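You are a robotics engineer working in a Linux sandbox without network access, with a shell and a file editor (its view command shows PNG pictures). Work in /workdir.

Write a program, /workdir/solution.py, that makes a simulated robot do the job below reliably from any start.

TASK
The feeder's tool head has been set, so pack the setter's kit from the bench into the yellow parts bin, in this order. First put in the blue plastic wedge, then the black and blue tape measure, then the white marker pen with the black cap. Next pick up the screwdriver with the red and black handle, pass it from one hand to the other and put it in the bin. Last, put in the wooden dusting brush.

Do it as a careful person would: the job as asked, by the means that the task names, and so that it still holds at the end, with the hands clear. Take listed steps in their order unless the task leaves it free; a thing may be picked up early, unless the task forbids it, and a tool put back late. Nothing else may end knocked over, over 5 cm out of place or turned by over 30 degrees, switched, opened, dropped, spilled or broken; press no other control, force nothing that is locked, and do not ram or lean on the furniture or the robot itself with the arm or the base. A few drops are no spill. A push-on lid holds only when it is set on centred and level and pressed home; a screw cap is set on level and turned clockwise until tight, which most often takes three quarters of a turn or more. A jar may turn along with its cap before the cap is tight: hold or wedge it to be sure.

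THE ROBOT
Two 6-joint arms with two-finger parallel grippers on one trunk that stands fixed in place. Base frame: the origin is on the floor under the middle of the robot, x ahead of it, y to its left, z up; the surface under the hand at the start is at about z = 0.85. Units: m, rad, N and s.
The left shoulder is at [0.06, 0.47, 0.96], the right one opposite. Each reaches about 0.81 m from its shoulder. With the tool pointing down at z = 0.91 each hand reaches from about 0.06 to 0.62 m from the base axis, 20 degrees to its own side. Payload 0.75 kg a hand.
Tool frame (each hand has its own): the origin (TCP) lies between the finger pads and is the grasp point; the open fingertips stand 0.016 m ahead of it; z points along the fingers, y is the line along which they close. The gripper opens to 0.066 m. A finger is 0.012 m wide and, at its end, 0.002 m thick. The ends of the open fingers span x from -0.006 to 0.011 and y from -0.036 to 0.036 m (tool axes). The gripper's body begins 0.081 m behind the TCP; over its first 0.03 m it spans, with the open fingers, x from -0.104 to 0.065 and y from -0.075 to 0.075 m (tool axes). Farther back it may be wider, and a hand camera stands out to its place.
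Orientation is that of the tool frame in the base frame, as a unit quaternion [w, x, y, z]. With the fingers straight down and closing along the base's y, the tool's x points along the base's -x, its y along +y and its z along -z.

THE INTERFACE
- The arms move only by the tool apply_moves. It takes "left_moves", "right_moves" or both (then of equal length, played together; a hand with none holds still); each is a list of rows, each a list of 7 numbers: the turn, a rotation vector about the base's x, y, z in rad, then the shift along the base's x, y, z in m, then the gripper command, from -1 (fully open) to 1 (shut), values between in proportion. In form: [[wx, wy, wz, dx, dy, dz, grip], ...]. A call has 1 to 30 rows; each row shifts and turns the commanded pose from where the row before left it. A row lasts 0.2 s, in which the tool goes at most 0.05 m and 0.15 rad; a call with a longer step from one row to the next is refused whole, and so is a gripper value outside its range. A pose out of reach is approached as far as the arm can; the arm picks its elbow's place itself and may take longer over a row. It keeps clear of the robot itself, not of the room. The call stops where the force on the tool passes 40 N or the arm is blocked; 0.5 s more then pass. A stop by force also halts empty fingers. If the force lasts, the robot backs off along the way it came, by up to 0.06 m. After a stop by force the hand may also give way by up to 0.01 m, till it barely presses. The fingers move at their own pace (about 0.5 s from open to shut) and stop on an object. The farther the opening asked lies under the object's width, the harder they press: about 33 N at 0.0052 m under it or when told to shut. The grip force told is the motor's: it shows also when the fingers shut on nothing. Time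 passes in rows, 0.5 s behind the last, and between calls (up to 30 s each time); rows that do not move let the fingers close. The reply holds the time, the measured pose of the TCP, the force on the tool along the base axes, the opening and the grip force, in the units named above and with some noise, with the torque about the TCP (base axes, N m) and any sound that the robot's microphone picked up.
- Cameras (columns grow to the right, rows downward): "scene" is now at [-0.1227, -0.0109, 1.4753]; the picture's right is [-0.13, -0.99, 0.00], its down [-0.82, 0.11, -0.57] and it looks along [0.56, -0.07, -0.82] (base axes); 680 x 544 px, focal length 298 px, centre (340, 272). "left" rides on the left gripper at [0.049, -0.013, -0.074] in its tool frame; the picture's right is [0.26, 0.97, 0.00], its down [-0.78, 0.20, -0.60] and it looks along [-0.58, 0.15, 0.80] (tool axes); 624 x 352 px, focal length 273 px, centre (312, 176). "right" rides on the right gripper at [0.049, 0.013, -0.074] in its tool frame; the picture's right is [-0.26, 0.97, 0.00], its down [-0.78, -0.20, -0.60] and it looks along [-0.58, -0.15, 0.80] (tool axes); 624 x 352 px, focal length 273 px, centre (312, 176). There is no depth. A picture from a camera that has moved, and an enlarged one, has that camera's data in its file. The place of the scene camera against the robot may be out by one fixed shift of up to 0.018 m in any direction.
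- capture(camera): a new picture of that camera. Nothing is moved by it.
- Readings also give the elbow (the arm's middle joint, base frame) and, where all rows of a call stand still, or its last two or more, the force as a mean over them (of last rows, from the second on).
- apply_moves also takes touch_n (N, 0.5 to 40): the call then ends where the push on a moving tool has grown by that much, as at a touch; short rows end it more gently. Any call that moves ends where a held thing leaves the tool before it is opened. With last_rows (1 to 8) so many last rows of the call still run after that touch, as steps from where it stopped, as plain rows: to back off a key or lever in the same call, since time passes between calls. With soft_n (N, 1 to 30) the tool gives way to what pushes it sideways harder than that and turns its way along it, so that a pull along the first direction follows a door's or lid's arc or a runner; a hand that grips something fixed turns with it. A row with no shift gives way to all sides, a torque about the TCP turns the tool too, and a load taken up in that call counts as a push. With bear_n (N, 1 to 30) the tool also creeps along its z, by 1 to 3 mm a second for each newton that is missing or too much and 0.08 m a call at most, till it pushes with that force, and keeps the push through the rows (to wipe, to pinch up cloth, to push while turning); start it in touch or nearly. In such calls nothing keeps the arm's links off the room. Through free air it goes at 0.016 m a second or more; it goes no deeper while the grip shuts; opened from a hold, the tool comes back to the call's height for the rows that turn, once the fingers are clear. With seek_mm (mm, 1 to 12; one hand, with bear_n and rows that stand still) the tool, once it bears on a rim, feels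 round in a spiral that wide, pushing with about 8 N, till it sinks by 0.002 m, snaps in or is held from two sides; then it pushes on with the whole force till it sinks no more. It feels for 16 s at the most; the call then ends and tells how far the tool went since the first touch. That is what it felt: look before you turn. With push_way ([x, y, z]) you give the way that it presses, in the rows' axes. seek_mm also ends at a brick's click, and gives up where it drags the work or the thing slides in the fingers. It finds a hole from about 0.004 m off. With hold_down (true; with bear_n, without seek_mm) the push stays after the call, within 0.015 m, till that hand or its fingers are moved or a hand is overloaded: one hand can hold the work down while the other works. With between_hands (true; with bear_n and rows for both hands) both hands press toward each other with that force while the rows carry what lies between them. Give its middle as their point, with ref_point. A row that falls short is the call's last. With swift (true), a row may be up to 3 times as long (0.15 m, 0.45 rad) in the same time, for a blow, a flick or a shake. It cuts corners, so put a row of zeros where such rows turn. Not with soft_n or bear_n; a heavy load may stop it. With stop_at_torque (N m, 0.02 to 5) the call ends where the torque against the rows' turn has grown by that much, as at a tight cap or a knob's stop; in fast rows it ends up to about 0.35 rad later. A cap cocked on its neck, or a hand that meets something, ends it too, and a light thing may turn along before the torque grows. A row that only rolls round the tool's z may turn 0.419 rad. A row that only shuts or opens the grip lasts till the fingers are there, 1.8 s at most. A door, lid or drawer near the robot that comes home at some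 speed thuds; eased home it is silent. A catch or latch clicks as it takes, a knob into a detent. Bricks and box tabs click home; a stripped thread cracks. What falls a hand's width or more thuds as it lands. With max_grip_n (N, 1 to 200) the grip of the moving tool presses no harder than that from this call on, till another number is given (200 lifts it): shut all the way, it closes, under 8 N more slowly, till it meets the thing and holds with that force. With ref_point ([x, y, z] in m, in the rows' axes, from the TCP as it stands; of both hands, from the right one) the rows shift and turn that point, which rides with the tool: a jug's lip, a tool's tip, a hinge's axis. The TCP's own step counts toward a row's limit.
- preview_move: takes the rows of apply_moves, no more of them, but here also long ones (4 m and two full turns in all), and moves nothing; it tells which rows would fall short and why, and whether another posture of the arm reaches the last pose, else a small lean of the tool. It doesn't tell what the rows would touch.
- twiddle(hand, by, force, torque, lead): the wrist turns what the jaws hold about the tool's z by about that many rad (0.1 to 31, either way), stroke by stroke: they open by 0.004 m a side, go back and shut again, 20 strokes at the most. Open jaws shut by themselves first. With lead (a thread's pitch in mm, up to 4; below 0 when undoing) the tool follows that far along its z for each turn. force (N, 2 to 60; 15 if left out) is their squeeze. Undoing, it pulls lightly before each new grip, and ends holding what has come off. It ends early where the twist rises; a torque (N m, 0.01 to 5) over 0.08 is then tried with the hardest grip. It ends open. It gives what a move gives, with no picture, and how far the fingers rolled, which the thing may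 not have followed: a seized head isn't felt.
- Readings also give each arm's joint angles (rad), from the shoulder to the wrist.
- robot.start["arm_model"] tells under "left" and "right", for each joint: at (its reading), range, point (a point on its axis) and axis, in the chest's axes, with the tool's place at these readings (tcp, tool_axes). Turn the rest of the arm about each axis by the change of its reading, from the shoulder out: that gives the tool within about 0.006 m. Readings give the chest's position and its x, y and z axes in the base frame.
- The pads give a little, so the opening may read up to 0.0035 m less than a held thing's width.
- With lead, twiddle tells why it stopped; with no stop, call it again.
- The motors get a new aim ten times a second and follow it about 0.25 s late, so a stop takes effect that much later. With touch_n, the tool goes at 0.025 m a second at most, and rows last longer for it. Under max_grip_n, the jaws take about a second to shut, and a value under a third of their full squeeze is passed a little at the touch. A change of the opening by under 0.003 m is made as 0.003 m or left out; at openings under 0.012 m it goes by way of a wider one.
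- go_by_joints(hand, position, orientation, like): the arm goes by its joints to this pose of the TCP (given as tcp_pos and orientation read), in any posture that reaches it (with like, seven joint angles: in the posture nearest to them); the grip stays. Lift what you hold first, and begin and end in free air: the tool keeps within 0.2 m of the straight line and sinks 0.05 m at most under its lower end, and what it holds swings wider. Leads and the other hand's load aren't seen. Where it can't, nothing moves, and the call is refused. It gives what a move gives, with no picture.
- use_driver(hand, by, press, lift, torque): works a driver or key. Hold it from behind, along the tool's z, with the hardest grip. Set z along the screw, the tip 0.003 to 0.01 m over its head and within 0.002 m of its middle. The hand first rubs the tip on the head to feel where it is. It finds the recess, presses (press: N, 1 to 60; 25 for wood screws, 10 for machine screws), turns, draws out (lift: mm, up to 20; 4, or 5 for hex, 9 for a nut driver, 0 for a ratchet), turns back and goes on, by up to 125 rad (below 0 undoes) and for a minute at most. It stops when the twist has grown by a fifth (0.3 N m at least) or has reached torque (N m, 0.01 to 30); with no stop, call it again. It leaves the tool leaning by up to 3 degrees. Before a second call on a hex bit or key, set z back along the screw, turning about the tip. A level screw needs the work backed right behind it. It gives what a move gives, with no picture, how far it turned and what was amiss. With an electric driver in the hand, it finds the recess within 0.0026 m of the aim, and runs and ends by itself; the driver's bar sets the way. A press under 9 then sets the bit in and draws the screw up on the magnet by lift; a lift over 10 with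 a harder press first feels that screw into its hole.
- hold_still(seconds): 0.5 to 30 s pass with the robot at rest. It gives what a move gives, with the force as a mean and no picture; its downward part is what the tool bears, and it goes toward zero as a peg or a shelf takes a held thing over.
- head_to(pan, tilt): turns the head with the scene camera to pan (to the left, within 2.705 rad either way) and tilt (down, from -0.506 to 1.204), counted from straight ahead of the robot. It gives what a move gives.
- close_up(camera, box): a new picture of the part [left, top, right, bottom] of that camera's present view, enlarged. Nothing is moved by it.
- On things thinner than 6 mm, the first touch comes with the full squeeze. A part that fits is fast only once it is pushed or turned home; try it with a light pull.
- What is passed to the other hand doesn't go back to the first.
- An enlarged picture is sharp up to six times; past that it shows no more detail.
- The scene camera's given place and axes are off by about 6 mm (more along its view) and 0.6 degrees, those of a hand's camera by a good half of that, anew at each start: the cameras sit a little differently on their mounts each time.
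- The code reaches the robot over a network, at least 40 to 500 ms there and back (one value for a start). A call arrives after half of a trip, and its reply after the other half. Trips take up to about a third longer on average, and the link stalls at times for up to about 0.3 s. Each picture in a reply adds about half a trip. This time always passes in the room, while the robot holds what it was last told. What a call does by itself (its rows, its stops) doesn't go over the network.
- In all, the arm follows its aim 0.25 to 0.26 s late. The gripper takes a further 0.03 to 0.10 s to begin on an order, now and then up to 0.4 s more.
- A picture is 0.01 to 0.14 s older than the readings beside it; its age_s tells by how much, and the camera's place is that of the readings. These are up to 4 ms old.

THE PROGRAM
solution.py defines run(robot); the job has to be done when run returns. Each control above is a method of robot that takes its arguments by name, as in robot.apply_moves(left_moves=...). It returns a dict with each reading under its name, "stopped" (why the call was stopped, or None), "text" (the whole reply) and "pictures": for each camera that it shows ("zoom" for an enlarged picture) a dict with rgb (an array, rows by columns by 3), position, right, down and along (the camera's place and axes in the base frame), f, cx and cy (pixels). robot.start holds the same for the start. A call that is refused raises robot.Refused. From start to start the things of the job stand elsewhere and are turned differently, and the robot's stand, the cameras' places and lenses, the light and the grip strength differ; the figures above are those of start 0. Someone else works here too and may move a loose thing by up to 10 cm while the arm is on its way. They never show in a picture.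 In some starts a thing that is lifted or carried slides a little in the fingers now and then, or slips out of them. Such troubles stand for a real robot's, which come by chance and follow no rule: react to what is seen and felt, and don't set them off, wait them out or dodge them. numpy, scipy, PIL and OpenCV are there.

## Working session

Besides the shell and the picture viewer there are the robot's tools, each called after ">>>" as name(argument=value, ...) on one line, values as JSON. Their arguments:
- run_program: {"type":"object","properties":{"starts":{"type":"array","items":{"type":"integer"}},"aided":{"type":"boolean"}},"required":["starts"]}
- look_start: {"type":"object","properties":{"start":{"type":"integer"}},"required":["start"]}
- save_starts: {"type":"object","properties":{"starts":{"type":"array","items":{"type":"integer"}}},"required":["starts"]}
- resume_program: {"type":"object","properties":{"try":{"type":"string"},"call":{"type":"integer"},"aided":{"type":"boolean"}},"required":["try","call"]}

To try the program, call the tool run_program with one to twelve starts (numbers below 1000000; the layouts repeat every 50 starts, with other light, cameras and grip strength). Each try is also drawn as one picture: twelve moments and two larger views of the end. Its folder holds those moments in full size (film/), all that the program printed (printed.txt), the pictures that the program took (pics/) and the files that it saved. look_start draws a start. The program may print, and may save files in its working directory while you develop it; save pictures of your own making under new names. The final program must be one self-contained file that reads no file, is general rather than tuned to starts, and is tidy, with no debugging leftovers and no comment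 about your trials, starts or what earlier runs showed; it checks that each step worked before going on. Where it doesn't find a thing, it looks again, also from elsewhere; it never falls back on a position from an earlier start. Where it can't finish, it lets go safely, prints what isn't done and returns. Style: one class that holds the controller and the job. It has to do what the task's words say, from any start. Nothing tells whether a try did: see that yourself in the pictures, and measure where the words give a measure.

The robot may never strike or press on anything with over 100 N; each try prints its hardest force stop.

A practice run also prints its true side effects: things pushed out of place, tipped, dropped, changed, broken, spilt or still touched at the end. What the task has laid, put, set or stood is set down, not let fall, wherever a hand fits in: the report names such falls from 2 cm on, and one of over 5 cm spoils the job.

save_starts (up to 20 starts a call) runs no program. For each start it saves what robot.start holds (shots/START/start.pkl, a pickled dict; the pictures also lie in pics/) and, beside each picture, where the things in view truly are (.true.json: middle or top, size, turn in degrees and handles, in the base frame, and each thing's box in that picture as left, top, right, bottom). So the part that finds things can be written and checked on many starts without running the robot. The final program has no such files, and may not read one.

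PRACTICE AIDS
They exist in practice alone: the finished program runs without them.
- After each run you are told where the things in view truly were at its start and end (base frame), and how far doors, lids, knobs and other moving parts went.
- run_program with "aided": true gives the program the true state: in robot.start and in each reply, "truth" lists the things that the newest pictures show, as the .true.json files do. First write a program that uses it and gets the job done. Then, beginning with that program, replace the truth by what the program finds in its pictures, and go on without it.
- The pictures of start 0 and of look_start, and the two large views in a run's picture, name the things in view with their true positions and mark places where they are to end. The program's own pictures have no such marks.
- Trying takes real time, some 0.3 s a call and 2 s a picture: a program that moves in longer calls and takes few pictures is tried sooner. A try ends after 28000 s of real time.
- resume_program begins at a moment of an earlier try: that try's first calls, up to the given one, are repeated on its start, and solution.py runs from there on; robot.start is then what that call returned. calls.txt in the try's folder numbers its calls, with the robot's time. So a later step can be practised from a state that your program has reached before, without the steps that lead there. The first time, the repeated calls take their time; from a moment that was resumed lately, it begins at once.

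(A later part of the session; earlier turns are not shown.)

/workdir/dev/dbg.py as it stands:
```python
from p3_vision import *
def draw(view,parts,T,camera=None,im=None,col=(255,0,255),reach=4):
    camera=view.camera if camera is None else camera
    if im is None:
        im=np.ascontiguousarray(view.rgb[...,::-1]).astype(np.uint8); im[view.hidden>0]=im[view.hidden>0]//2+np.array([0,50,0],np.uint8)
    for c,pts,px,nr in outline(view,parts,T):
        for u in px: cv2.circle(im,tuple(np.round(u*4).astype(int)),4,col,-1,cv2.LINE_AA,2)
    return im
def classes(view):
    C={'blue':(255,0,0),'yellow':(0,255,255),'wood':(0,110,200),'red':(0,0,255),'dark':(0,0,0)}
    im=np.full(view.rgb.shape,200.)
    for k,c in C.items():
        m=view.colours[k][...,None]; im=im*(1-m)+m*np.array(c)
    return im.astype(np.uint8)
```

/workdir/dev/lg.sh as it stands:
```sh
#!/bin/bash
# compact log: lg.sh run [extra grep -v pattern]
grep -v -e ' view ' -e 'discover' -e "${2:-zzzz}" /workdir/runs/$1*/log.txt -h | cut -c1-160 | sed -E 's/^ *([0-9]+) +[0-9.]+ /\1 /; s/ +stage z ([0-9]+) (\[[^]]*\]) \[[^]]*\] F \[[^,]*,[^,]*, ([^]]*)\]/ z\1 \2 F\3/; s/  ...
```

>>> run_program(starts=[0,1,2,3], aided=true)

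```text
start 0: the program ran to its end; ended at 468 s after 281 calls; force stops 0; side effects: pile wedge was let fall 5 cm into its place; picture: runs/016_start0/film.png
truly, at the start (base frame, m): pile wedge middle [0.396, 0.224, 0.861], turned 5.0 degrees; parts bin middle [0.402, -0.069, 0.912], turned 25.0 degrees; tape measure middle [0.366, -0.259, 0.883], turned -43.0 degrees; marker pen middle [0.26, 0.243, 0.859], turned -126.0 degrees; cross screwdriver middle [0.367, -0.378, 0.865], turned 179.0 degrees; dusting brush middle [0.535, 0.206, 0.873], turned -85.0 degrees
truly, at the end (base frame, m): pile wedge middle [0.457, -0.103, 0.865], turned -96.0 degrees; parts bin middle [0.451, -0.123, 0.912], turned 25.0 degrees; tape measure middle [0.512, -0.182, 0.887], turned 9.0 degrees; marker pen middle [0.417, -0.111, 0.875], turned 145.0 degrees; cross screwdriver middle [0.435, -0.1, 0.88], turned 157.0 degrees; dusting brush middle [0.416, -0.091, 0.907], turned -71.0 degrees; pile ticket middle [0.53, -0.5, 0.85], its own corners [[0.495, -0.435, 0.85], [0.489, -0.562, 0.85], [0.565, -0.566, 0.85], [0.571, -0.439, 0.851]], 100% lying open; pile ticket middle [0.53, -0.35, 0.85], its own corners [[0.49, -0.288, 0.85], [0.494, -0.415, 0.85], [0.57, -0.412, 0.851], [0.566, -0.285, 0.85]], 100% lying open; wiping cloth middle [0.567, 0.498, 0.851], its own corners [[0.461, 0.618, 0.851], [0.464, 0.381, 0.851], [0.665, 0.381, 0.851], [0.662, 0.618, 0.851]], 100% lying open
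packed 5 recover 4 cpu 53

start 1: the program ran to its end; ended at 412 s after 266 calls; force stops 0; side effects: none; picture: runs/016_start1/film.png
truly, at the start (base frame, m): pile wedge middle [0.502, 0.203, 0.861], turned 148.0 degrees; parts bin middle [0.372, -0.045, 0.912], turned -114.0 degrees; tape measure middle [0.462, -0.229, 0.883], turned 69.0 degrees; marker pen middle [0.382, 0.424, 0.859], turned -127.0 degrees; cross screwdriver middle [0.383, -0.373, 0.865], turned 23.0 degrees; dusting brush middle [0.51, 0.315, 0.873], turned 161.0 degrees; pile ticket middle [0.53, -0.4, 0.85], its own corners [[0.495, -0.335, 0.85], [0.489, -0.461, 0.85], [0.565, -0.465, 0.85], [0.571, -0.339, 0.851]], 100% lying open; ticket pad middle [0.55, -0.57, 0.855], turned -86.0 degrees; pile ticket middle [0.53, -0.25, 0.85], its own corners [[0.49, -0.188, 0.85], [0.494, -0.315, 0.85], [0.57, -0.312, 0.851], [0.566, -0.185, 0.85]], 100% lying open
truly, at the end (base frame, m): pile wedge middle [0.329, -0.034, 0.865], turned 154.0 degrees; parts bin middle [0.363, -0.06, 0.912], turned -113.0 degrees; tape measure middle [0.459, -0.069, 0.887], turned 60.0 degrees; marker pen middle [0.319, -0.077, 0.863], turned 158.0 degrees; cross screwdriver middle [0.335, -0.078, 0.876], turned -50.0 degrees; dusting brush middle [0.376, -0.041, 0.881], turned -40.0 degrees; pile ticket middle [0.53, -0.4, 0.85], its own corners [[0.495, -0.335, 0.85], [0.489, -0.461, 0.85], [0.565, -0.465, 0.85], [0.571, -0.339, 0.851]], 100% lying open; ticket pad middle [0.55, -0.57, 0.855], turned -86.0 degrees
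packed 5 recover 1 cpu 42

start 2: the program ran to its end; ended at 394 s after 239 calls; force stops 0; side effects: screwdriver is still touched; pile wedge was let fall 3 cm into its place; picture: runs/016_start2/film.png
truly, at the start (base frame, m): pile wedge middle [0.582, 0.199, 0.861], turned -137.0 degrees; parts bin middle [0.48, 0.05, 0.912], turned -90.0 degrees; tape measure middle [0.464, -0.08, 0.883], turned 121.0 degrees; marker pen middle [0.395, 0.377, 0.859], turned 142.0 degrees; cross screwdriver middle [0.474, -0.181, 0.865], turned -175.0 degrees; dusting brush middle [0.579, 0.408, 0.873], turned 7.0 degrees
truly, at the end (base frame, m): pile wedge middle [0.454, 0.062, 0.865], turned 169.0 degrees; parts bin middle [0.48, 0.05, 0.912], turned -90.0 degrees; tape measure middle [0.439, 0.02, 0.897], turned -82.0 degrees; marker pen middle [0.53, 0.032, 0.862], turned 38.0 degrees; cross screwdriver middle [0.203, 0.468, 1.149], turned 179.0 degrees; dusting brush middle [0.579, 0.408, 0.873], turned 7.0 degrees
Stopped: the screwdriver doesn't go into the bin. Not packed: screwdriver, dusting brush
packed 3 recover 1 cpu 42

start 3: the program ran to its end; ended at 447 s after 328 calls; force stops 0; side effects: brush is still touched; pile wedge was let fall 3 cm into its place; picture: runs/016_start3/film.png
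truly, at the start (base frame, m): pile wedge middle [0.461, 0.193, 0.861], turned 12.0 degrees; parts bin middle [0.562, -0.006, 0.912], turned -107.0 degrees; tape measure middle [0.349, -0.178, 0.883], turned 138.0 degrees; marker pen middle [0.471, 0.29, 0.859], turned -28.0 degrees; cross screwdriver middle [0.5, -0.435, 0.865], turned 83.0 degrees; dusting brush middle [0.633, 0.207, 0.873], turned 79.0 degrees
truly, at the end (base frame, m): pile wedge middle [0.538, 0.011, 0.865], turned -23.0 degrees; parts bin middle [0.563, -0.008, 0.912], turned -107.0 degrees; tape measure middle [0.49, 0.041, 0.892], turned -110.0 degrees; marker pen middle [0.534, -0.006, 0.877], turned -78.0 degrees; cross screwdriver middle [0.582, -0.029, 0.884], turned 10.0 degrees; dusting brush middle [0.258, 0.471, 1.143], turned 179.0 degrees
Stopped: the dusting brush doesn't go into the bin. Not packed: dusting brush
packed 4 recover 2 cpu 53
```

```bash
cd /workdir; dev/lg.sh 016_start0 'fuse.*chi[0-9] \|fuse.*chi1[0-9] \|stage'
```

```text
8 PICK wedge
8 PLAN grasp left wedge c28 True [45] [16.3 0. ] [-9 27] [89.7 -16.7 0. ]
18 RECOVER
18 PICK wedge
18 FIND wedge
20 PLAN grasp left wedge c30 True [45] [17.3 -0.1] [-7 27] [90.5 -16.9 -0.1]
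23 RECOVER
23 PICK wedge
23 FIND wedge
25 PLAN grasp left wedge c31 True [44] [19.2 0. ] [-7 28] [91.1 -17.7 -0.4]
28 RECOVER
28 PICK wedge
28 FIND wedge
30 PLAN grasp left wedge c30 True [48] [18.9 0.2] [-7 24] [90.5 -17. 0. ]
33 RECOVER
33 PICK wedge
33 FIND wedge
35 PLAN grasp left wedge c29 True [47] [21. 0.] [-12 12] [81.8 -15. -0.2]
41 grip left 66 -> 66.0 0.0
47 ease left [0 1 -1] [-0.1 -0. 0.1] F [2.8, -1.8, 5.4]
49 grip left 0 -> 36.9 32.9
51 hold wedge q1.00 moved [-1 0 -2] [0.2 0.7 -0.5] gap 36.9 ERR [-4 2 -1] yaw -0 slope -0/0
51 PLAN place left c26 fall 19 [-11 14] [82.1 -16. -0.2] z 904 tilt 4.3
53 hold wedge q0.99 moved [0 0 0] [-0. -0.2 -0. ] gap 36.9 ERR [-2 -4 1] yaw -0 slope -3/7
54 fuse bin q0.75 sh0.88 chi1517 REJECT err [-47 56] -0.1
54 PLAN place left c394 fall 75 [-23 26] [82.2 -4.5 -8.8] z 951 tilt 18.0
54 PLAN place left c63 fall 54 [9 63] [-126. -48.7 28.4] z 960 tilt 36.3
56 hold wedge q0.98 moved [0 0 0] [-0. -0. 0.1] gap 36.9 ERR [5 4 1] yaw 1 slope 60/74
57 PLAN place left c63 fall 54 [15 64] [-125.6 -48.5 28.6] z 959 tilt 36.2
74 ease left [0 0 -2] [0.6 0.3 -0. ] F [-14.6, 23.5, -6.1]
74 RELEASE wedge lowest -1 middle 52 balance 66
75 grip left 47 -> 47.1 0.0
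79 PICK tape
79 PLAN grasp right tape c23 True [0] [-18.8 10.3] [26 -74] [-27. 1.3 -7.4]
92 fuse tape q0.70 sh0.97 chi29 err [-8 0] -2.9
93 grip right 62 -> 62.1 0.0
100 ease right [-1 0 1] [0.1 0.1 0.2] F [0.5, 3.0, 7.0]
102 grip right 0 -> 32.4 32.8
104 hold tape q0.22 moved [-2 0 0] [0.2 -0.6 -0.3] gap 32.4 ERR [6 -6 0] yaw -0 slope -0/5
104 PLAN place right c13 fall 2 [28 -76] [-13.2 1.2 -14.2] z 900 tilt 22.5
106 hold tape q0.24 moved [-2 0 0] [0.2 -0.6 -0.3] gap 32.4 ERR [8 1 -2] yaw -2 slope -2/19
107 PLAN place right c13 fall 1 [28 -76] [-16.8 1.4 -11. ] z 899 tilt 20.4
121 ease right [1 0 1] [0.1 -0.1 -0. ] F [-13.9, -11.2, 1.5]
121 RELEASE tape lowest 1 middle 2 balance 2
122 grip right 42 -> 42.3 0.2
126 PICK marker
126 PLAN grasp left marker c43 True [-43] [14.4 0.1] [-24 10] [115.4 33.3 16.2]
133 grip left 46 -> 45.9 0.0
139 ease left [0 1 0] [0. 0.1 -0.1] F [0.6, -1.3, 6.7]
141 grip left 0 -> 15.6 33.3
143 hold marker q0.75 moved [0 0 0] [-0. -0. -0.] gap 15.6 ERR [0 0 2] yaw -2 slope 0/1
143 PLAN place left c38 fall 33 [-18 16] [119.6 29.5 13.3] z 926 tilt 45.8
145 hold marker q0.00 moved [0 0 0] [0. 0. 0.] gap 15.6 ERR [5 1 -1] yaw -3 slope -52/57
146 PLAN place left c36 fall 34 [-26 12] [118. 33.8 19.1] z 929 tilt 51.5
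165 ease left [0 -1 0] [-0.1 0.2 -0.2] F [-14.0, 21.5, -1.6]
165 RELEASE marker lowest 1 middle 35 balance 35
166 grip left 26 -> 25.5 0.0
170 PICK screwdriver
170 PLAN grasp right screwdriver c2 True [-16] [-0. -0.] [] []
177 grip right 57 -> 57.0 0.0
184 ease right [-1 -1 1] [0.1 -0.1 0.2] F [1.7, 0.6, 6.5]
186 grip right 0 -> 26.4 32.9
188 hold screwdriver q0.75 moved [0 0 0] [-0. -0.5 -0. ] gap 26.4 ERR [11 1 3] yaw -1 slope -4/0
189 PLAN pass c103 [0.304 0.16 0.965] [132.9 -0.7 -89.8 180. ] giver at -15 taker at -53
193 hold screwdriver q0.79 moved [0 0 0] [0. -0.3 -0.1] gap 26.4 ERR [3 -5 0] yaw -3 slope 1/89
197 offer q0.74 [7 -2 6] [0. 0.1 0.5]
204 ease left [0 1 -1] [0.3 0. 0.2] F [5.8, -0.8, -1.6]
206 grip left 0 -> 31.8 32.7
211 hold screwdriver q0.77 moved [1 -1 0] [-0.3 -0.4 -1. ] gap 31.8 ERR [-3 0 -4] yaw -3 slope 3/89
211 PLAN place left c38 fall 35 [-17 21] [119.6 29.4 13.6] z 933 tilt 51.6
213 hold screwdriver q0.70 moved [0 0 1] [0.1 0.5 0.3] gap 31.8 ERR [3 1 -3] yaw -6 slope -53/119
214 PLAN place left c37 fall 34 [-18 22] [119.9 29.1 14.1] z 932 tilt 51.8
231 ease left [1 0 0] [-0.3 -0. -0.1] F [-14.8, 23.6, 0.9]
231 RELEASE screwdriver lowest 0 middle 34 balance 52
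232 grip left 42 -> 41.7 0.0
236 PICK brush
236 PLAN grasp left brush c35 True [1] [23. 0.2] [-12 32] [85.7 9.1 -0.8]
242 grip left 64 -> 65.7 0.0
251 ease left [-2 0 0] [0.2 0.4 0.2] F [20.3, -7.5, -4.8]
253 grip left 0 -> 35.1 33.0
255 hold brush q0.95 moved [0 0 0] [-0.1 0.7 0.2] gap 35.1 ERR [2 1 3] yaw -1 slope -0/0
255 PLAN place left c33 fall 30 [-11 33] [85.7 8.3 -1.3] z 922 tilt 30.6
257 hold brush q0.98 moved [0 0 0] [0. -0. -0.] gap 35.1 ERR [-1 4 0] yaw -1 slope -27/28
258 PLAN place left c33 fall 29 [-11 34] [84.3 7.7 -1.2] z 922 tilt 30.0
275 ease left [1 -1 9] [-0.9 -0.5 0. ] F [-15.4, 21.4, 4.5]
275 RELEASE brush lowest 29 middle 38 balance 38
276 grip left 45 -> 45.0 0.0
281 errors [-1. 0.1 0.2 1.1 -0.7 -0.1 -1.6 -0.6 0.3 3.5 3. -0.4] [-2 -5 8] mount {'left': np.float64(0.9682539682539683), 'right': np.float64(0.9
```

View /workdir/runs/016_start0/film.png

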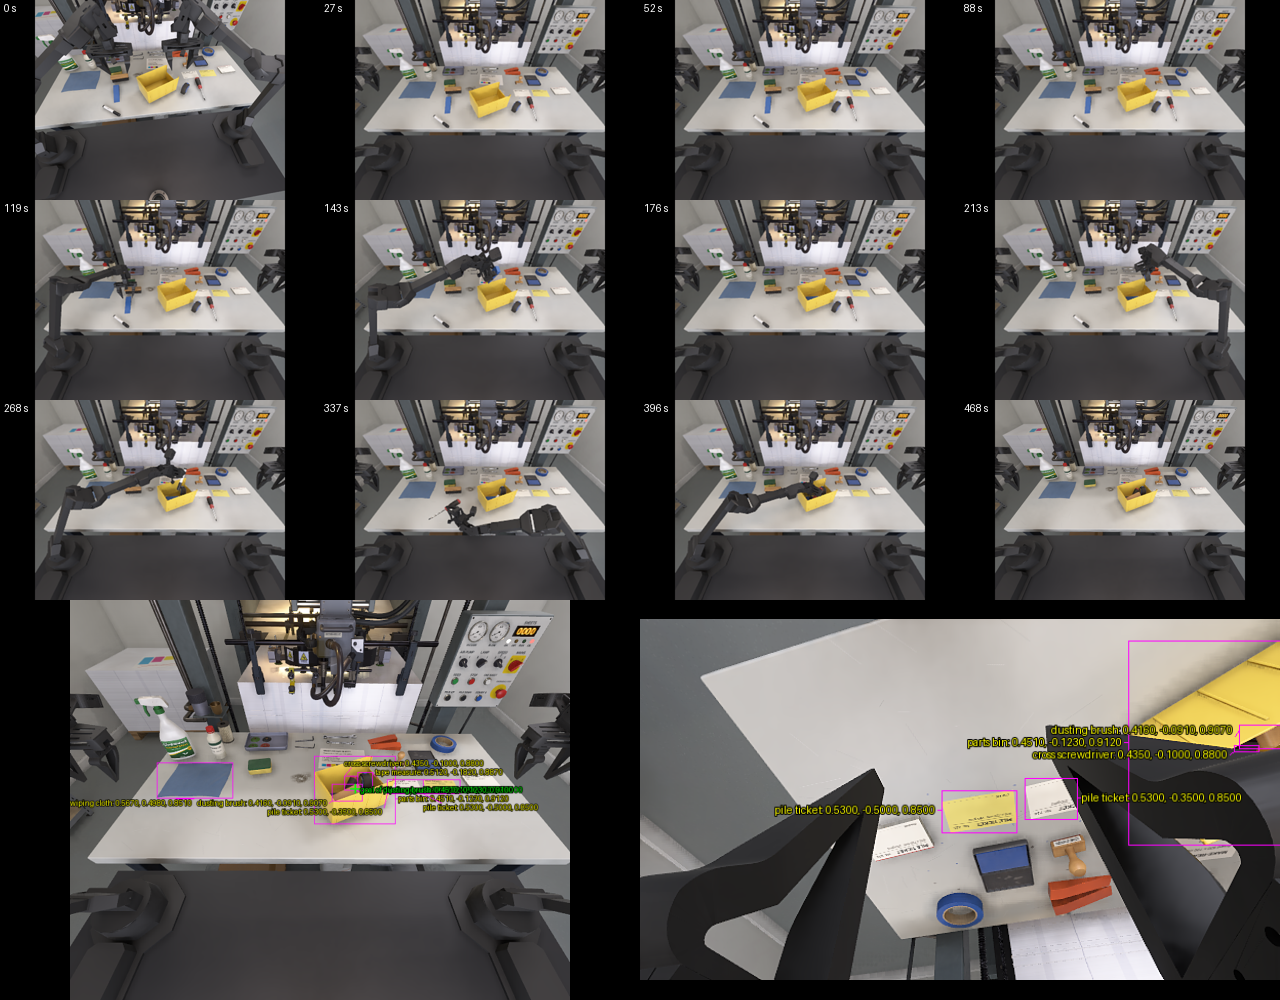

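```bash
cd /workdir; head -75 runs/016_start0/log.txt | cut -c1-110 | grep -v stage; cd dev; python3 sv.py 016_start0 2,3,4,5,6,8 3 420 g
```

```text
  6   9.5 view 0 scene
  6   9.5   fuse bin q0.87 sh1.00 chi0  err [-8  5] -0.6
  6   9.5   discover bin True
  7   9.5 view 1 scene
  7   9.5   fuse wedge q0.84 sh1.00 chi0  err [-8  9] 0.5
  7   9.5   discover wedge True
  7   9.5   fuse brush q0.97 sh1.00 chi0  err [-8  8] -0.1
  7   9.5   discover brush True
  7   9.5   discover screwdriver False
  7   9.5   fuse marker q0.94 sh1.00 chi0  err [-9  8] -0.6
  7   9.5   discover marker True
  7   9.5   discover tape False
  8   9.5 view 2 scene
  8   9.5   fuse bin q0.70 sh1.00 chi0  err [-10   5] -0.4
  8   9.5   fuse screwdriver q0.85 sh1.00 chi0  err [-15   7] -0.0
  8   9.5   discover screwdriver True
  8   9.5   fuse tape q0.79 sh1.00 chi0  err [-8  5] -0.1
  8   9.5   discover tape True
  8   9.5 PICK wedge
  8   9.5 PLAN grasp left wedge c28 True [45] [16.3  0. ] [-9 27] [ 89.7 -16.7   0. ]
 11  31.4 view 3 left
 11  31.4   fuse bin q0.98 sh0.35 chi1  err [-6  5] -0.5
 11  31.4   fuse screwdriver q0.92 sh0.78 chi0  err [-11   8] 0.1
 11  31.4   fuse tape q1.00 sh0.67 chi2  err [-5  6] 0.7
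 13  34.7 view 4 left
 13  34.7   fuse bin q0.97 sh0.65 chi2  err [-1  2] -0.4
 13  34.7   fuse brush q1.00 sh0.31 chi1  err [0 5] 0.1
 15  39.4 view 5 left
 15  39.4   fuse bin q0.97 sh0.35 chi1  err [1 2] -0.1
 15  39.4   fuse screwdriver q1.00 sh0.43 chi0  err [-3  4] -0.0
 18  44.8 view 6 left
 18  44.8   fuse brush q1.00 sh0.43 chi1  err [4 0] -0.0
 18  44.8   fuse marker q0.75 sh0.98 chi2  err [3 1] -1.1
 18  44.8   discover wedge False
 18  44.8 RECOVER
 18  44.8 PICK wedge
 18  44.8 FIND wedge
 20  52.4 view 7 scene
 20  52.4   fuse brush q0.97 sh1.00 chi0  err [3 0] -0.1
 20  52.4   fuse marker q0.94 sh1.00 chi0  err [3 1] -1.0
 20  52.4   fuse wedge q0.84 sh1.00 chi0  err [3 2] 0.3
 20  52.4   discover wedge True
 20  52.4 PLAN grasp left wedge c30 True [45] [17.3 -0.1] [-7 27] [ 90.5 -16.9  -0.1]
 23  62.6 view 8 left
 23  62.6   fuse brush q1.00 sh0.50 chi0  err [3 0] -0.0
 23  62.6   fuse marker q0.73 sh0.95 chi1  err [3 1] -1.0
 23  62.6   discover wedge False
 23  62.6 RECOVER
 23  62.6 PICK wedge
 23  62.6 FIND wedge
 25  70.2 view 9 scene
 25  70.2   fuse brush q0.97 sh1.00 chi0  err [3 0] -0.0
 25  70.2   fuse marker q0.94 sh1.00 chi0  err [3 1] -0.9
 25  70.2   fuse wedge q0.82 sh1.00 chi0  err [3 2] 0.3
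 25  70.2   discover wedge True
 25  70.2 PLAN grasp left wedge c31 True [44] [19.2  0. ] [-7 28] [ 91.1 -17.7  -0.4]
 28  80.4 view 10 left
 28  80.4   fuse brush q1.00 sh0.49 chi0  err [2 0] -0.0
 28  80.4   fuse marker q0.70 sh0.94 chi0  err [3 1] -0.9
 28  80.4   discover wedge False
 28  80.4 RECOVER
 28  80.4 PICK wedge
 28  80.4 FIND wedge
 30  88.1 view 11 scene
 30  88.1   fuse brush q0.97 sh1.00 chi0  err [2 0] 0.0
 30  88.1   fuse marker q0.94 sh1.00 chi0  err [3 1] -0.9
 30  88.1   fuse wedge q0.82 sh1.00 chi0  err [3 2] 0.3
 30  88.1   discover wedge True
 30  88.1 PLAN grasp left wedge c30 True [48] [18.9  0.2] [-7 24] [ 90.5 -17.    0. ]
 33  98.4 view 12 left
 33  98.4   fuse brush q1.00 sh0.54 chi0  err [2 0] 0.0
 33  98.4   fuse marker q0.70 sh0.94 chi0  err [3 1] -0.9
 33  98.4   discover wedge False
 33  98.4 RECOVER
 33  98.4 PICK wedge
```

View /workdir/tmp/a.png

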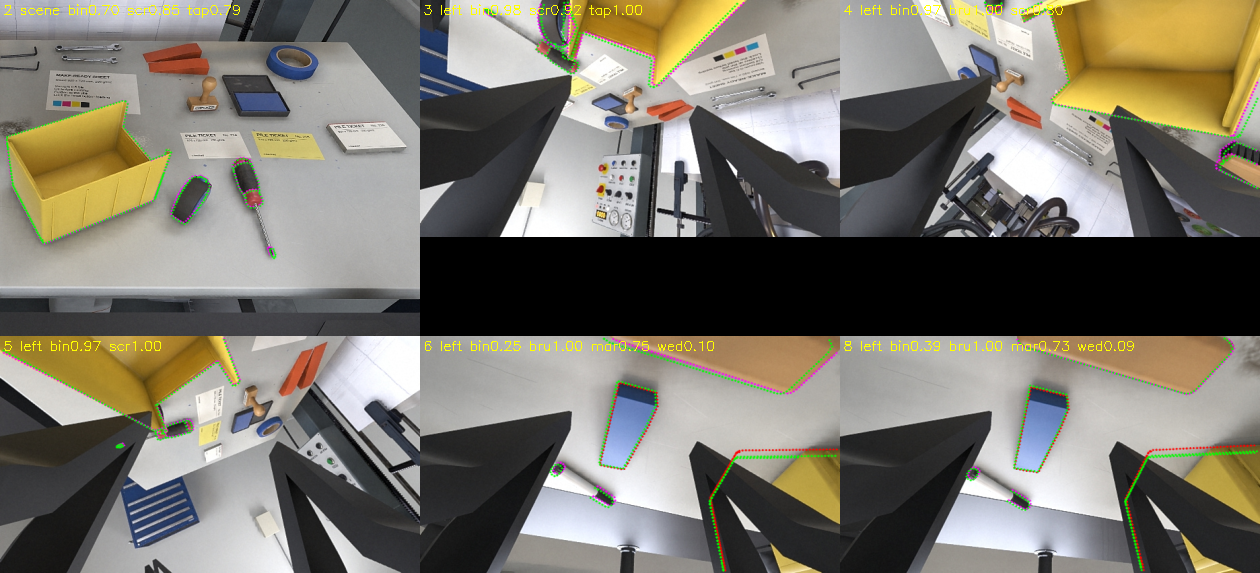

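```bash
cd /workdir; F='fuse.*chi[0-9] \|fuse.*chi1[0-9] \|stage\|PLAN grasp\|grip .* [1-9][0-9] ->'; for s in 1 2 3; do echo == $s; dev/lg.sh 016_start$s "$F" | cut -c1-110; done
```

```text
== 1
8 PICK wedge
27 ease left [0 0 1] [0.1 0.2 -0. ] F [2.5, -2.9, 6.8]
29 grip left 0 -> 37.1 26.9
31 hold wedge q1.00 moved [0 0 0] [-0. -0.4 -0.4] gap 37.1 ERR [3 4 0] yaw 0 slope -0/0
31 PLAN place left c20 fall 17 [-9 -32] [-90.6 -14.2 -0. ] z 902 tilt 0.1
33 hold wedge q0.99 moved [0 0 0] [-0. 0.1 -0. ] gap 37.1 ERR [0 5 0] yaw 0 slope 4/9
34 PLAN place left c20 fall 17 [-7 -32] [-90.1 -14.1 -0.1] z 902 tilt 0.2
49 ease left [1 -1 1] [-0.1 -0.1 0. ] F [-1.2, 3.2, 3.6]
49 RELEASE wedge lowest 1 middle 18 balance 22
54 PICK tape
65 fuse tape q0.69 sh1.00 chi1000 REJECT err [-5 -1] 1.4
65 RECOVER
65 PICK tape
80 ease right [1 0 0] [0. -0.2 -0.1] F [-12.3, -5.7, 1.3]
82 grip right 0 -> 31.7 26.9
84 hold tape q0.69 moved [2 1 0] [-0.2 0.4 0.2] gap 31.7 ERR [5 6 1] yaw 0 slope -2/2
84 PLAN place right c15 fall 2 [-28 70] [-184.4 1. -21.4] z 899 tilt 24.4
86 hold tape q0.60 moved [0 0 0] [-0. -0.1 0.1] gap 31.7 ERR [5 7 -5] yaw -0 slope 4/22
87 PLAN place right c15 fall 2 [-28 70] [-185.4 1.1 -20.4] z 899 tilt 23.5
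105 ease right [0 -1 2] [0.7 -0.5 -0.3] F [-11.6, -14.8, 2.0]
105 RELEASE tape lowest 2 middle 4 balance 4
110 PICK marker
123 ease left [-1 -1 0] [-0.2 0.1 -0.2] F [0.3, -1.0, 6.2]
125 grip left 0 -> 15.7 26.7
127 hold marker q0.87 moved [0 0 1] [0. -0.9 -0.4] gap 15.7 ERR [0 2 2] yaw 0 slope -1/1
127 PLAN place left c21 fall 20 [27 -22] [-80. 13. 8.9] z 894 tilt 12.9
129 hold marker q0.92 moved [-1 1 3] [-0.2 -2.3 0.5] gap 15.7 ERR [1 1 3] yaw 1 slope -25/31
130 PLAN place left c14 fall 13 [37 -31] [-88. 9.2 14.2] z 891 tilt 14.4
144 ease left [0 0 1] [-0. 0.1 -0.3] F [-15.2, 25.9, -1.8]
144 RELEASE marker lowest 5 middle 14 balance 14
149 PICK screwdriver
164 ease right [0 0 1] [0.1 -0.3 0.1] F [1.9, 0.0, 7.1]
166 grip right 0 -> 25.9 26.9
168 hold screwdriver q0.90 moved [-2 0 4] [0.1 -4.2 -0.6] gap 25.9 ERR [3 2 4] yaw 0 slope 1/0
169 PLAN pass c96 [0.426 0.065 0.961] [-27.9 0.5 34.4 238.3] giver at -19 taker at -57
171 hold screwdriver q0.89 moved [0 0 0] [-0. -0.1 -0.2] gap 25.9 ERR [6 -2 2] yaw -1 slope -0/35
174 offer q0.46 [2 -1 2] [1.2 2.3 1.9]
182 ease left [0 1 0] [0. -0.1 0. ] F [-13.8, 8.6, 3.2]
184 grip left 0 -> 30.2 26.8
188 hold screwdriver q0.61 moved [1 -1 1] [-0.1 -1. -0.7] gap 30.1 ERR [4 3 -3] yaw 2 slope -4/35
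188 PLAN place left c15 fall 15 [23 -11] [66.1 13.9 -0.1] z 903 tilt 0.4
190 hold screwdriver q0.62 moved [0 0 0] [-0.1 -0.2 -0.3] gap 30.1 ERR [3 -2 -2] yaw 2 slope 3/117
191 fuse bin q0.76 sh0.84 chi171 REJECT err [6 16] -1.0
191 fuse bin q0.76 sh0.84 chi171 REJECT err [6 16] -1.0
191 fuse bin q0.93 sh0.85 chi211 REJECT err [6 16] -1.0
191 PLAN place left c17 fall 14 [23 -9] [67. 13.7 0.2] z 902 tilt 0.4
206 ease left [0 0 0] [-0.5 -0. -0.2] F [-8.0, 17.1, -0.2]
206 RELEASE screwdriver lowest 6 middle 15 balance 23
211 PICK brush
224 ease left [0 0 -1] [-0. 0.4 -0.1] F [-20.3, 6.3, -2.2]
226 grip left 0 -> 35.1 26.8
228 hold brush q1.00 moved [1 0 -1] [-0. -0.2 -0.1] gap 35.1 ERR [2 -1 1] yaw 0 slope -3/3
228 PLAN place left c22 fall 22 [-4 -37] [79.6 0. 0. ] z 914 tilt 8.6
230 hold brush q0.77 moved [0 0 0] [-0. 0.4 -0. ] gap 35.1 ERR [-4 1 -3] yaw 0 slope 15/17
231 PLAN place left c22 fall 22 [-5 -37] [80.3 0. 0. ] z 914 tilt 8.2
242 ease left [2 -1 24] [-2.5 -1.3 -0.2] F [-0.5, -0.3, 13.7]
244 hold brush q0.83 moved [-4 0 -1] [0. -10.3 0.1] gap 35.1 ERR [-10 1 0] yaw 1 slope 5/9
244 PLAN place left c22 fall 22 [7 -20] [74.6 0.4 1.6] z 915 tilt 18.1
246 hold brush q0.91 moved [-2 0 0] [0.1 -0.4 0.1] gap 35.1 ERR [-10 2 -3] yaw -0 slope 13/8
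247 PLAN place left c22 fall 22 [7 -19] [78.9 0.4 1.5] z 915 tilt 18.5
260 ease left [2 -2 13] [-1.7 -1.1 0.3] F [2.8, -5.9, 14.2]
260 RELEASE brush lowest 33 middle 35 balance 35
261 text: left hand out of reach, approached as far as the arm can: row 1 (row 1: the arm can't take that pose
266 errors [-0.7 0.1 -0. 1.6 0.6 -0.6 0.2 0.3 -0.3 -0.1 1.8 -1.3] [6 9 -11] mount {'left': np.float64(0.977443
== 2
8 PICK wedge
30 ease left [0 0 -1] [0.1 0.1 0.3] F [-26.3, 12.3, -2.5]
32 grip left 0 -> 37.7 32.6
33 stop: stopped in row 5 (left hand): the held thing left the tool; the commanded pose is now the 
34 LOST left
34 RECOVER
35 PICK wedge
35 FIND wedge
49 ease left [1 1 1] [-0. 0. 0.2] F [-25.3, 11.3, 2.5]
51 grip left 0 -> 39.0 32.6
53 hold wedge q0.92 moved [1 0 -1] [0. 0.1 -1. ] gap 39.0 ERR [4 7 -1] yaw 2 slope -4/17
53 PLAN place left c40 fall 33 [-5 -30] [-90.1 16.1 0.3] z 902 tilt 0.0
55 hold wedge q0.91 moved [0 0 0] [0. 0.2 -0. ] gap 39.0 ERR [6 2 -1] yaw 2 slope -26/26
56 PLAN place left c40 fall 33 [-6 -32] [-89.9 15.9 0.3] z 902 tilt 0.0
70 ease left [0 0 0] [0.2 0. 0.1] F [-17.9, 19.9, -3.1]
70 RELEASE wedge lowest 14 middle 33 balance 28
75 PICK tape
96 ease right [0 -1 -1] [-0.3 0. -0.2] F [6.2, 3.9, 5.9]
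98 grip right 0 -> 31.8 33.0
100 hold tape q0.50 moved [7 1 -1] [-0.3 -12.9 0.8] gap 31.7 ERR [1 -3 0] yaw 5 slope 16/15
100 PLAN place right c39 fall 21 [17 -65] [-2.5 16.4 16.5] z 916 tilt 19.5
103 hold tape q0.60 moved [0 0 0] [-0. -0.5 -0.1] gap 31.6 ERR [9 1 -1] yaw -9 slope -28/51
104 PLAN place right c39 fall 20 [23 -57] [-0.6 9.4 24.6] z 914 tilt 24.9
123 ease right [0 -1 -2] [-0.3 0.5 -0.3] F [-15.3, -29.0, -5.9]
123 RELEASE tape lowest 11 middle 18 balance 18
128 PICK marker
141 ease left [0 0 0] [0.2 0.2 0.1] F [1.5, -0.8, 7.2]
143 grip left 0 -> 15.5 33.2
145 hold marker q0.69 moved [-1 0 0] [-0. -0.3 -0. ] gap 15.5 ERR [5 -1 2] yaw 1 slope -0/1
145 PLAN place left c16 fall 15 [8 47] [140.9 14.1 -19.3] z 894 tilt 20.0
147 hold marker q0.60 moved [0 0 0] [-0. -0.2 -0.1] gap 15.5 ERR [4 -5 -2] yaw 1 slope -16/38
148 fuse bin q0.86 sh0.99 chi55 REJECT err [-1 6] 0.8
148 fuse bin q0.86 sh0.99 chi55 REJECT err [-1 6] 0.8
148 fuse bin q0.86 sh0.99 chi55 REJECT err [-1 6] 0.8
148 fuse bin q0.86 sh0.99 chi55 REJECT err [-3 10] -0.0
150 PLAN place left c23 fall 22 [3 28] [134.6 9.3 -15.4] z 900 tilt 15.3
152 hold marker q0.60 moved [1 0 1] [-0. -12.5 -0. ] gap 15.5 ERR [3 -7 -2] yaw 2 slope -20/37
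153 PLAN place left c22 fall 21 [0 33] [127.3 16.7 -15.2] z 903 tilt 14.9
167 ease left [0 0 -1] [-0.1 0. -0. ] F [-11.4, 10.4, 2.3]
167 RELEASE marker lowest 3 middle 21 balance 21
172 PICK screwdriver
186 ease right [0 -1 1] [-0. 0.1 0.2] F [4.5, 3.5, 6.0]
188 grip right 0 -> 26.2 33.0
190 hold screwdriver q0.86 moved [-1 1 0] [-0.1 0.3 -0.1] gap 26.2 ERR [-3 9 4] yaw 1 slope -8/5
191 PLAN pass c96 [0.301 -0.085 0.954] [-133.2 5.3 -78.1 159. ] giver at -15 taker at -54
193 hold screwdriver q0.80 moved [0 0 0] [-0. 0.2 -0. ] gap 26.2 ERR [-2 1 3] yaw -1 slope -4/75
200 offer q0.78 [-1 2 -6] [0.8 -0.8 -0.1]
207 ease left [0 -1 1] [-0.3 0.4 -0.1] F [-3.8, 13.8, 4.4]
209 grip left 0 -> 32.0 32.6
213 hold screwdriver q0.84 moved [0 1 -1] [-0.1 0.5 0.3] gap 32.0 ERR [-2 6 -5] yaw -2 slope -6/74
213 PLAN place left c20 fall 19 [-17 -14] [-117.3 19.8 -3.4] z 910 tilt 20.7
216 hold screwdriver q0.78 moved [0 0 0] [0. -0. 0.] gap 32.0 ERR [3 5 -6] yaw -1 slope -40/131
217 fuse bin q0.84 sh0.97 chi46 REJECT err [-1 6] 0.9
217 fuse bin q0.84 sh0.97 chi46 REJECT err [-1 6] 0.9
217 fuse bin q0.84 sh0.97 chi46 REJECT err [-1 6] 0.9
217 fuse bin q0.84 sh0.97 chi46 REJECT err [-3 10] -0.0
219 PLAN place left c20 fall 19 [-16 -10] [-116.1 19.8 -3.3] z 910 tilt 20.7
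221 hold screwdriver q0.81 moved [0 0 0] [-0. -0.5 0. ] gap 31.9 ERR [3 5 -5] yaw -1 slope -42/129
222 fuse bin q0.85 sh0.97 chi48 REJECT err [-1 6] 0.9
222 fuse bin q0.85 sh0.97 chi48 REJECT err [-1 6] 0.9
222 fuse bin q0.84 sh0.97 chi46 REJECT err [-1 6] 0.9
222 fuse bin q0.84 sh0.97 chi46 REJECT err [-3 10] -0.0
224 PLAN place left c20 fall 19 [-17 -14] [-116. 19.9 -3.5] z 910 tilt 20.3
226 hold screwdriver q0.79 moved [0 0 -1] [-0. -2.5 0.2] gap 31.1 ERR [3 6 -4] yaw -1 slope -43/131
227 fuse bin q0.85 sh0.97 chi48 REJECT err [-1 6] 0.9
227 fuse bin q0.85 sh0.97 chi48 REJECT err [-1 6] 0.9
227 fuse bin q0.85 sh0.97 chi47 REJECT err [-1 6] 0.9
227 fuse bin q0.85 sh0.97 chi47 REJECT err [-3 10] -0.0
229 PLAN place left c21 fall 20 [-17 -15] [-115.8 20.1 -2.8] z 909 tilt 18.0
231 hold screwdriver q0.78 moved [0 0 0] [0. -0.2 -0. ] gap 31.1 ERR [3 7 -4] yaw -1 slope -43/130
232 fuse bin q0.85 sh0.97 chi47 REJECT err [-1 6] 0.9
232 fuse bin q0.85 sh0.97 chi47 REJECT err [-1 6] 0.9
232 fuse bin q0.85 sh0.97 chi47 REJECT err [-1 6] 0.9
232 fuse bin q0.85 sh0.97 chi46 REJECT err [-3 10] -0.0
234 PLAN place left c23 fall 22 [-13 -15] [-117.3 21.2 -0.6] z 912 tilt 18.7
236 hold screwdriver q0.75 moved [1 0 0] [0. -2.4 -0.1] gap 31.2 ERR [4 6 -5] yaw -1 slope -46/127
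237 fuse bin q0.85 sh0.98 chi49 REJECT err [-1 6] 0.9
237 fuse bin q0.85 sh0.98 chi49 REJECT err [-1 6] 0.9
237 fuse bin q0.85 sh0.98 chi49 REJECT err [-1 6] 0.9
237 fuse bin q0.85 sh0.98 chi48 REJECT err [-3 10] -0.0
239 errors [0.8 -0.1 0.1 0.1 2.1 -1.8 0.1 -0.2 0.2 2.5 -2.2 0.1] [13 8 12] mount {'left': np.float64(0.96875),
== 3
8 PICK wedge
13 fuse bin q0.87 sh0.35 chi1300 REJECT err [14 17] -0.1
20 RECOVER
20 PICK wedge
34 ease left [1 0 2] [0. 0. 0.1] F [-15.1, 11.1, -1.2]
36 grip left 0 -> 37.1 33.5
38 hold wedge q0.47 moved [-1 0 0] [0.1 0.2 -0.1] gap 37.1 ERR [-4 -1 1] yaw 1 slope -0/1
38 PLAN place left c58 fall 44 [-14 38] [-12.4 -41.7 -1.9] z 946 tilt 49.4
40 hold wedge q0.95 moved [-1 0 0] [-0. 1. -0.4] gap 37.1 ERR [-6 4 -1] yaw 0 slope 69/70
41 fuse bin q0.93 sh0.95 chi4139 REJECT err [6 -49] -88.9
41 PLAN place left c1070 fall 55 [-14 26] [-3.8 -53.2 6.6] z 962 tilt 60.1
41 PLAN place left c40 fall 33 [-5 -45] [88.5 -29. -1.7] z 929 tilt 35.7
43 hold wedge q0.95 moved [0 0 0] [-0. -0.1 -0. ] gap 37.1 ERR [-4 3 -1] yaw 1 slope 51/51
44 PLAN place left c40 fall 32 [-7 -43] [82. -27.9 -0.2] z 927 tilt 34.7
62 ease left [0 0 -1] [-0.1 0.1 0.1] F [-3.2, 3.1, 2.8]
62 RELEASE wedge lowest -1 middle 31 balance 39
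67 PICK tape
80 fuse tape q0.68 sh1.00 chi1660 REJECT err [-1 0] -3.9
80 RECOVER
80 PICK tape
94 ease right [0 0 -1] [0.1 -0. 0.2] F [-1.4, 0.1, 4.1]
96 grip right 0 -> 31.7 33.3
98 hold tape q0.62 moved [-4 0 0] [-0. 0.2 -0.1] gap 31.7 ERR [-6 -1 0] yaw -2 slope 0/1
98 PLAN place right c37 fall 24 [-16 -80] [174.3 -11.1 5.5] z 921 tilt 36.4
101 hold tape q0.62 moved [0 0 0] [-0. 0.1 0. ] gap 31.7 ERR [-5 -3 1] yaw -4 slope 23/23
102 PLAN place right c37 fall 24 [-17 -80] [176.9 -11.2 5.1] z 921 tilt 36.3
121 ease right [0 0 2] [0.6 -0.3 -0.1] F [-0.1, 1.3, 1.5]
121 RELEASE tape lowest 18 middle 25 balance 25
126 PICK marker
139 ease left [0 0 -1] [0. 0.1 -0.1] F [3.9, -1.2, 5.7]
141 grip left 0 -> 19.1 32.9
143 hold marker q0.85 moved [-5 1 1] [-0.2 3.3 -0.9] gap 19.1 ERR [-2 0 2] yaw 0 slope 3/7
143 PLAN place left c38 fall 35 [0 -22] [6.7 -30.6 32.4] z 922 tilt 36.7
145 hold marker q0.89 moved [0 0 0] [-0.1 0.2 -0.1] gap 19.1 ERR [-5 0 -2] yaw 4 slope 39/63
146 PLAN place left c36 fall 32 [-2 -10] [8.6 -30.6 33.1] z 918 tilt 37.4
165 ease left [-1 1 -1] [0.3 0.2 -0.2] F [21.4, -26.4, -0.8]
165 RELEASE marker lowest 0 middle 31 balance 31
170 PICK screwdriver
184 ease right [0 0 -1] [0.1 -0.1 -0.1] F [1.8, 0.3, 6.5]
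186 grip right 0 -> 25.9 32.9
188 hold screwdriver q0.88 moved [-4 0 5] [0. -4.6 -1. ] gap 25.9 ERR [1 6 6] yaw 1 slope 1/4
189 PLAN pass c95 [0.365 -0.148 0.95 ] [-1.6 -0. 56.5 265.2] giver at -20 taker at -61
191 hold screwdriver q0.89 moved [0 0 1] [0. -0.3 -0.2] gap 25.2 ERR [6 -3 2] yaw -2 slope 0/64
194 offer q0.40 [2 -4 5] [-0. 1.2 1.3]
202 ease left [0 2 0] [0. 0.3 0.2] F [9.4, -28.1, -0.7]
204 grip left 0 -> 28.1 32.2
208 hold screwdriver q0.61 moved [-3 0 0] [0.1 0.9 0.2] gap 28.1 ERR [4 2 -3] yaw 4 slope -0/65
208 PLAN place left c32 fall 29 [-3 4] [128.2 25.4 -39.7] z 928 tilt 35.1
210 hold screwdriver q0.65 moved [0 0 0] [0.1 0.1 0.1] gap 28.1 ERR [4 7 -2] yaw 4 slope -19/51
211 PLAN place left c29 fall 26 [-2 13] [125.8 23.4 -37.8] z 923 tilt 34.1
225 ease left [0 0 0] [0.3 -0.2 -0.4] F [5.7, -5.9, -4.6]
225 RELEASE screwdriver lowest 1 middle 26 balance 40
230 PICK brush
242 ease left [-1 0 -2] [0.2 0.3 -0. ] F [4.9, -1.9, 5.7]
244 grip left 0 -> 34.9 33.4
246 hold brush q0.95 moved [-2 0 -2] [0.1 1.2 0. ] gap 34.9 ERR [-1 -4 1] yaw -0 slope -5/24
246 PLAN place left c32 fall 28 [14 2] [-123.6 4.1 -8. ] z 916 tilt 33.2
248 hold brush q0.76 moved [0 0 0] [-0.1 0.2 -0.1] gap 34.9 ERR [-2 -3 -2] yaw -1 slope -23/23
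249 PLAN place left c31 fall 27 [12 1] [-123.5 3.4 -8.6] z 915 tilt 32.8
260 ease left [2 -2 34] [-2.7 -2.7 0. ] F [-17.3, 20.3, 4.3]
262 hold brush q0.68 moved [0 0 0] [0. 2.4 -0.1] gap 34.9 ERR [-1 -4 -3] yaw -0 slope -21/22
262 PLAN place left c32 fall 28 [13 1] [-121.9 1.9 -9.4] z 916 tilt 33.8
264 hold brush q0.69 moved [0 0 0] [-0.1 0. -0.1] gap 34.9 ERR [-1 -3 -3] yaw -0 slope -20/22
265 PLAN place left c30 fall 26 [14 1] [-122.1 1.3 -8.6] z 915 tilt 33.1
275 ease left [3 -2 35] [-2.9 -2.8 -0.2] F [-17.2, 20.7, 3.8]
277 hold brush q0.75 moved [0 0 0] [-0. 1.9 -0. ] gap 34.9 ERR [-1 -4 -3] yaw -0 slope -19/21
277 PLAN place left c31 fall 26 [14 6] [-120.6 1.4 -8.4] z 916 tilt 34.9
279 hold brush q0.72 moved [0 0 0] [-0. 0.3 -0. ] gap 34.9 ERR [-2 -4 -2] yaw -0 slope -20/21
280 PLAN place left c29 fall 25 [15 -1] [-121.7 -0.7 -8.2] z 914 tilt 33.1
293 ease left [3 -2 35] [-2.6 -2.7 -0.3] F [-18.9, 21.9, 5.9]
295 hold brush q0.73 moved [0 0 0] [0. -0.2 0. ] gap 34.9 ERR [-2 -4 -3] yaw -0 slope -19/20
295 PLAN place left c31 fall 28 [13 -1] [-120.3 0.6 -9.4] z 917 tilt 34.5
297 hold brush q0.72 moved [0 0 0] [0. 0.1 0. ] gap 34.9 ERR [-2 -4 -3] yaw -1 slope -17/19
298 PLAN place left c31 fall 26 [11 1] [-120.6 -0.8 -9.2] z 916 tilt 33.1
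308 ease left [2 -1 32] [-2.5 -2.6 -0. ] F [-19.5, 21.9, 3.0]
310 hold brush q0.71 moved [0 0 0] [0. -0.1 0. ] gap 34.9 ERR [-2 -4 -3] yaw -0 slope -18/20
310 PLAN place left c36 fall 32 [14 1] [-118.1 1.6 -5.7] z 921 tilt 34.7
312 hold brush q0.73 moved [0 0 0] [0. 0.2 -0. ] gap 34.9 ERR [-1 -4 -3] yaw 0 slope -18/18
313 PLAN place left c36 fall 30 [13 1] [-117.2 0.1 -5.5] z 920 tilt 33.4
325 ease left [2 0 27] [-2.1 -2. -0.2] F [-4.4, 5.5, 12.4]
327 hold brush q0.67 moved [1 0 0] [-0. -5.3 0.1] gap 34.9 ERR [-1 -4 -3] yaw -0 slope -24/24
328 errors [0.7 -0.3 0.2 -2.3 0.6 5.8 -0.4 -0.4 0.8 0.7 1.3 -1.7] [17 7 -16] mount {'left': np.float64(0.97761
```

```bash
cd /workdir; grep -h -e ' view ' -e RELEASE -e 'PLAN pass' runs/016_start3/log.txt | awk '{printf "%s:%s%s ", $1,$4,substr($5,1,1)}'; echo; grep -h -e ' view ' -e RELEASE -e 'PLAN pass' runs/016_start2/log.txt | awk '{printf "%s:%s%s ", $1,$4,substr($5,1,1)}'; echo;  grep -h -e ' view ' -e RELEASE -e 'PLAN pass' runs/016_start1/log.txt | awk '{printf "%s:%s%s ", $1,$4,substr($5,1,1)}'
```

```text
6:0s 7:1s 8:2s 11:3l 13:4l 15:5l 18:6l 20:7l 24:8l 26:9l 38:10l 40:11l 41:12s 43:13l 44:14s 62:wedgel 67:15l 71:16r 73:17r 75:18r 78:19r 80:20r 84:21r 86:22r 98:23r 101:24r 102:25s 121:tapel 126:26r 130:27l 132:28l 143:29l 145:30l 146:31s 165:markerl 170:32l 174:33r 176:34r 188:35r 189:passc 191:36r 194:37l 208:38l 210:39l 211:40s 225:screwdriverl 230:41l 233:42l 235:43l 246:44l 248:45l 249:46s 262:47l 264:48l 265:49s 277:50l 279:51l 280:52s 295:53l 297:54l 298:55s 310:56l 312:57l 313:58s 327:59l 
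6:0s 7:1s 8:2s 11:3l 13:4l 15:5l 18:6l 20:7l 37:8s 40:9l 42:10l 53:11l 55:12l 56:13s 70:wedgel 75:14l 79:15r 81:16r 83:17r 86:18r 88:19r 100:20r 103:21r 104:22s 123:tapel 128:23r 132:24l 134:25l 145:26l 147:27l 148:28s 150:29s 152:30l 153:31s 167:markerl 172:32l 176:33r 178:34r 190:35r 191:passc 193:36r 200:37l 213:38l 216:39l 217:40s 219:41s 221:42l 222:43s 224:44s 226:45l 227:46s 229:47s 231:48l 232:49s 234:50s 236:51l 237:52s 239:53s 
6:0s 7:1s 8:2s 11:3l 13:4l 15:5l 18:6l 20:7l 31:8l 33:9l 34:10s 49:wedgel 54:11l 58:12r 60:13r 62:14r 65:15r 68:16r 70:17r 84:18r 86:19r 87:20s 105:tapel 110:21r 114:22l 116:23l 127:24l 129:25l 130:26s 144:markerl 149:27l 153:28r 155:29r 168:30r 169:passc 171:31r 174:32l 188:33l 190:34l 191:35s 206:screwdriverl 211:36l 214:37l 216:38l 228:39l 230:40l 231:41s 244:42l 246:43l 247:44s 260:brushl 265:45l 
```

```bash
cd /workdir/dev; python3 sv.py 016_start3 3,4,5,26,32,41,45,46,47 3 420; cp ../tmp/a.png ../tmp/b.png; python3 sv.py 016_start2 39,40,41 3 500 gh
```

```text
(no output)
```

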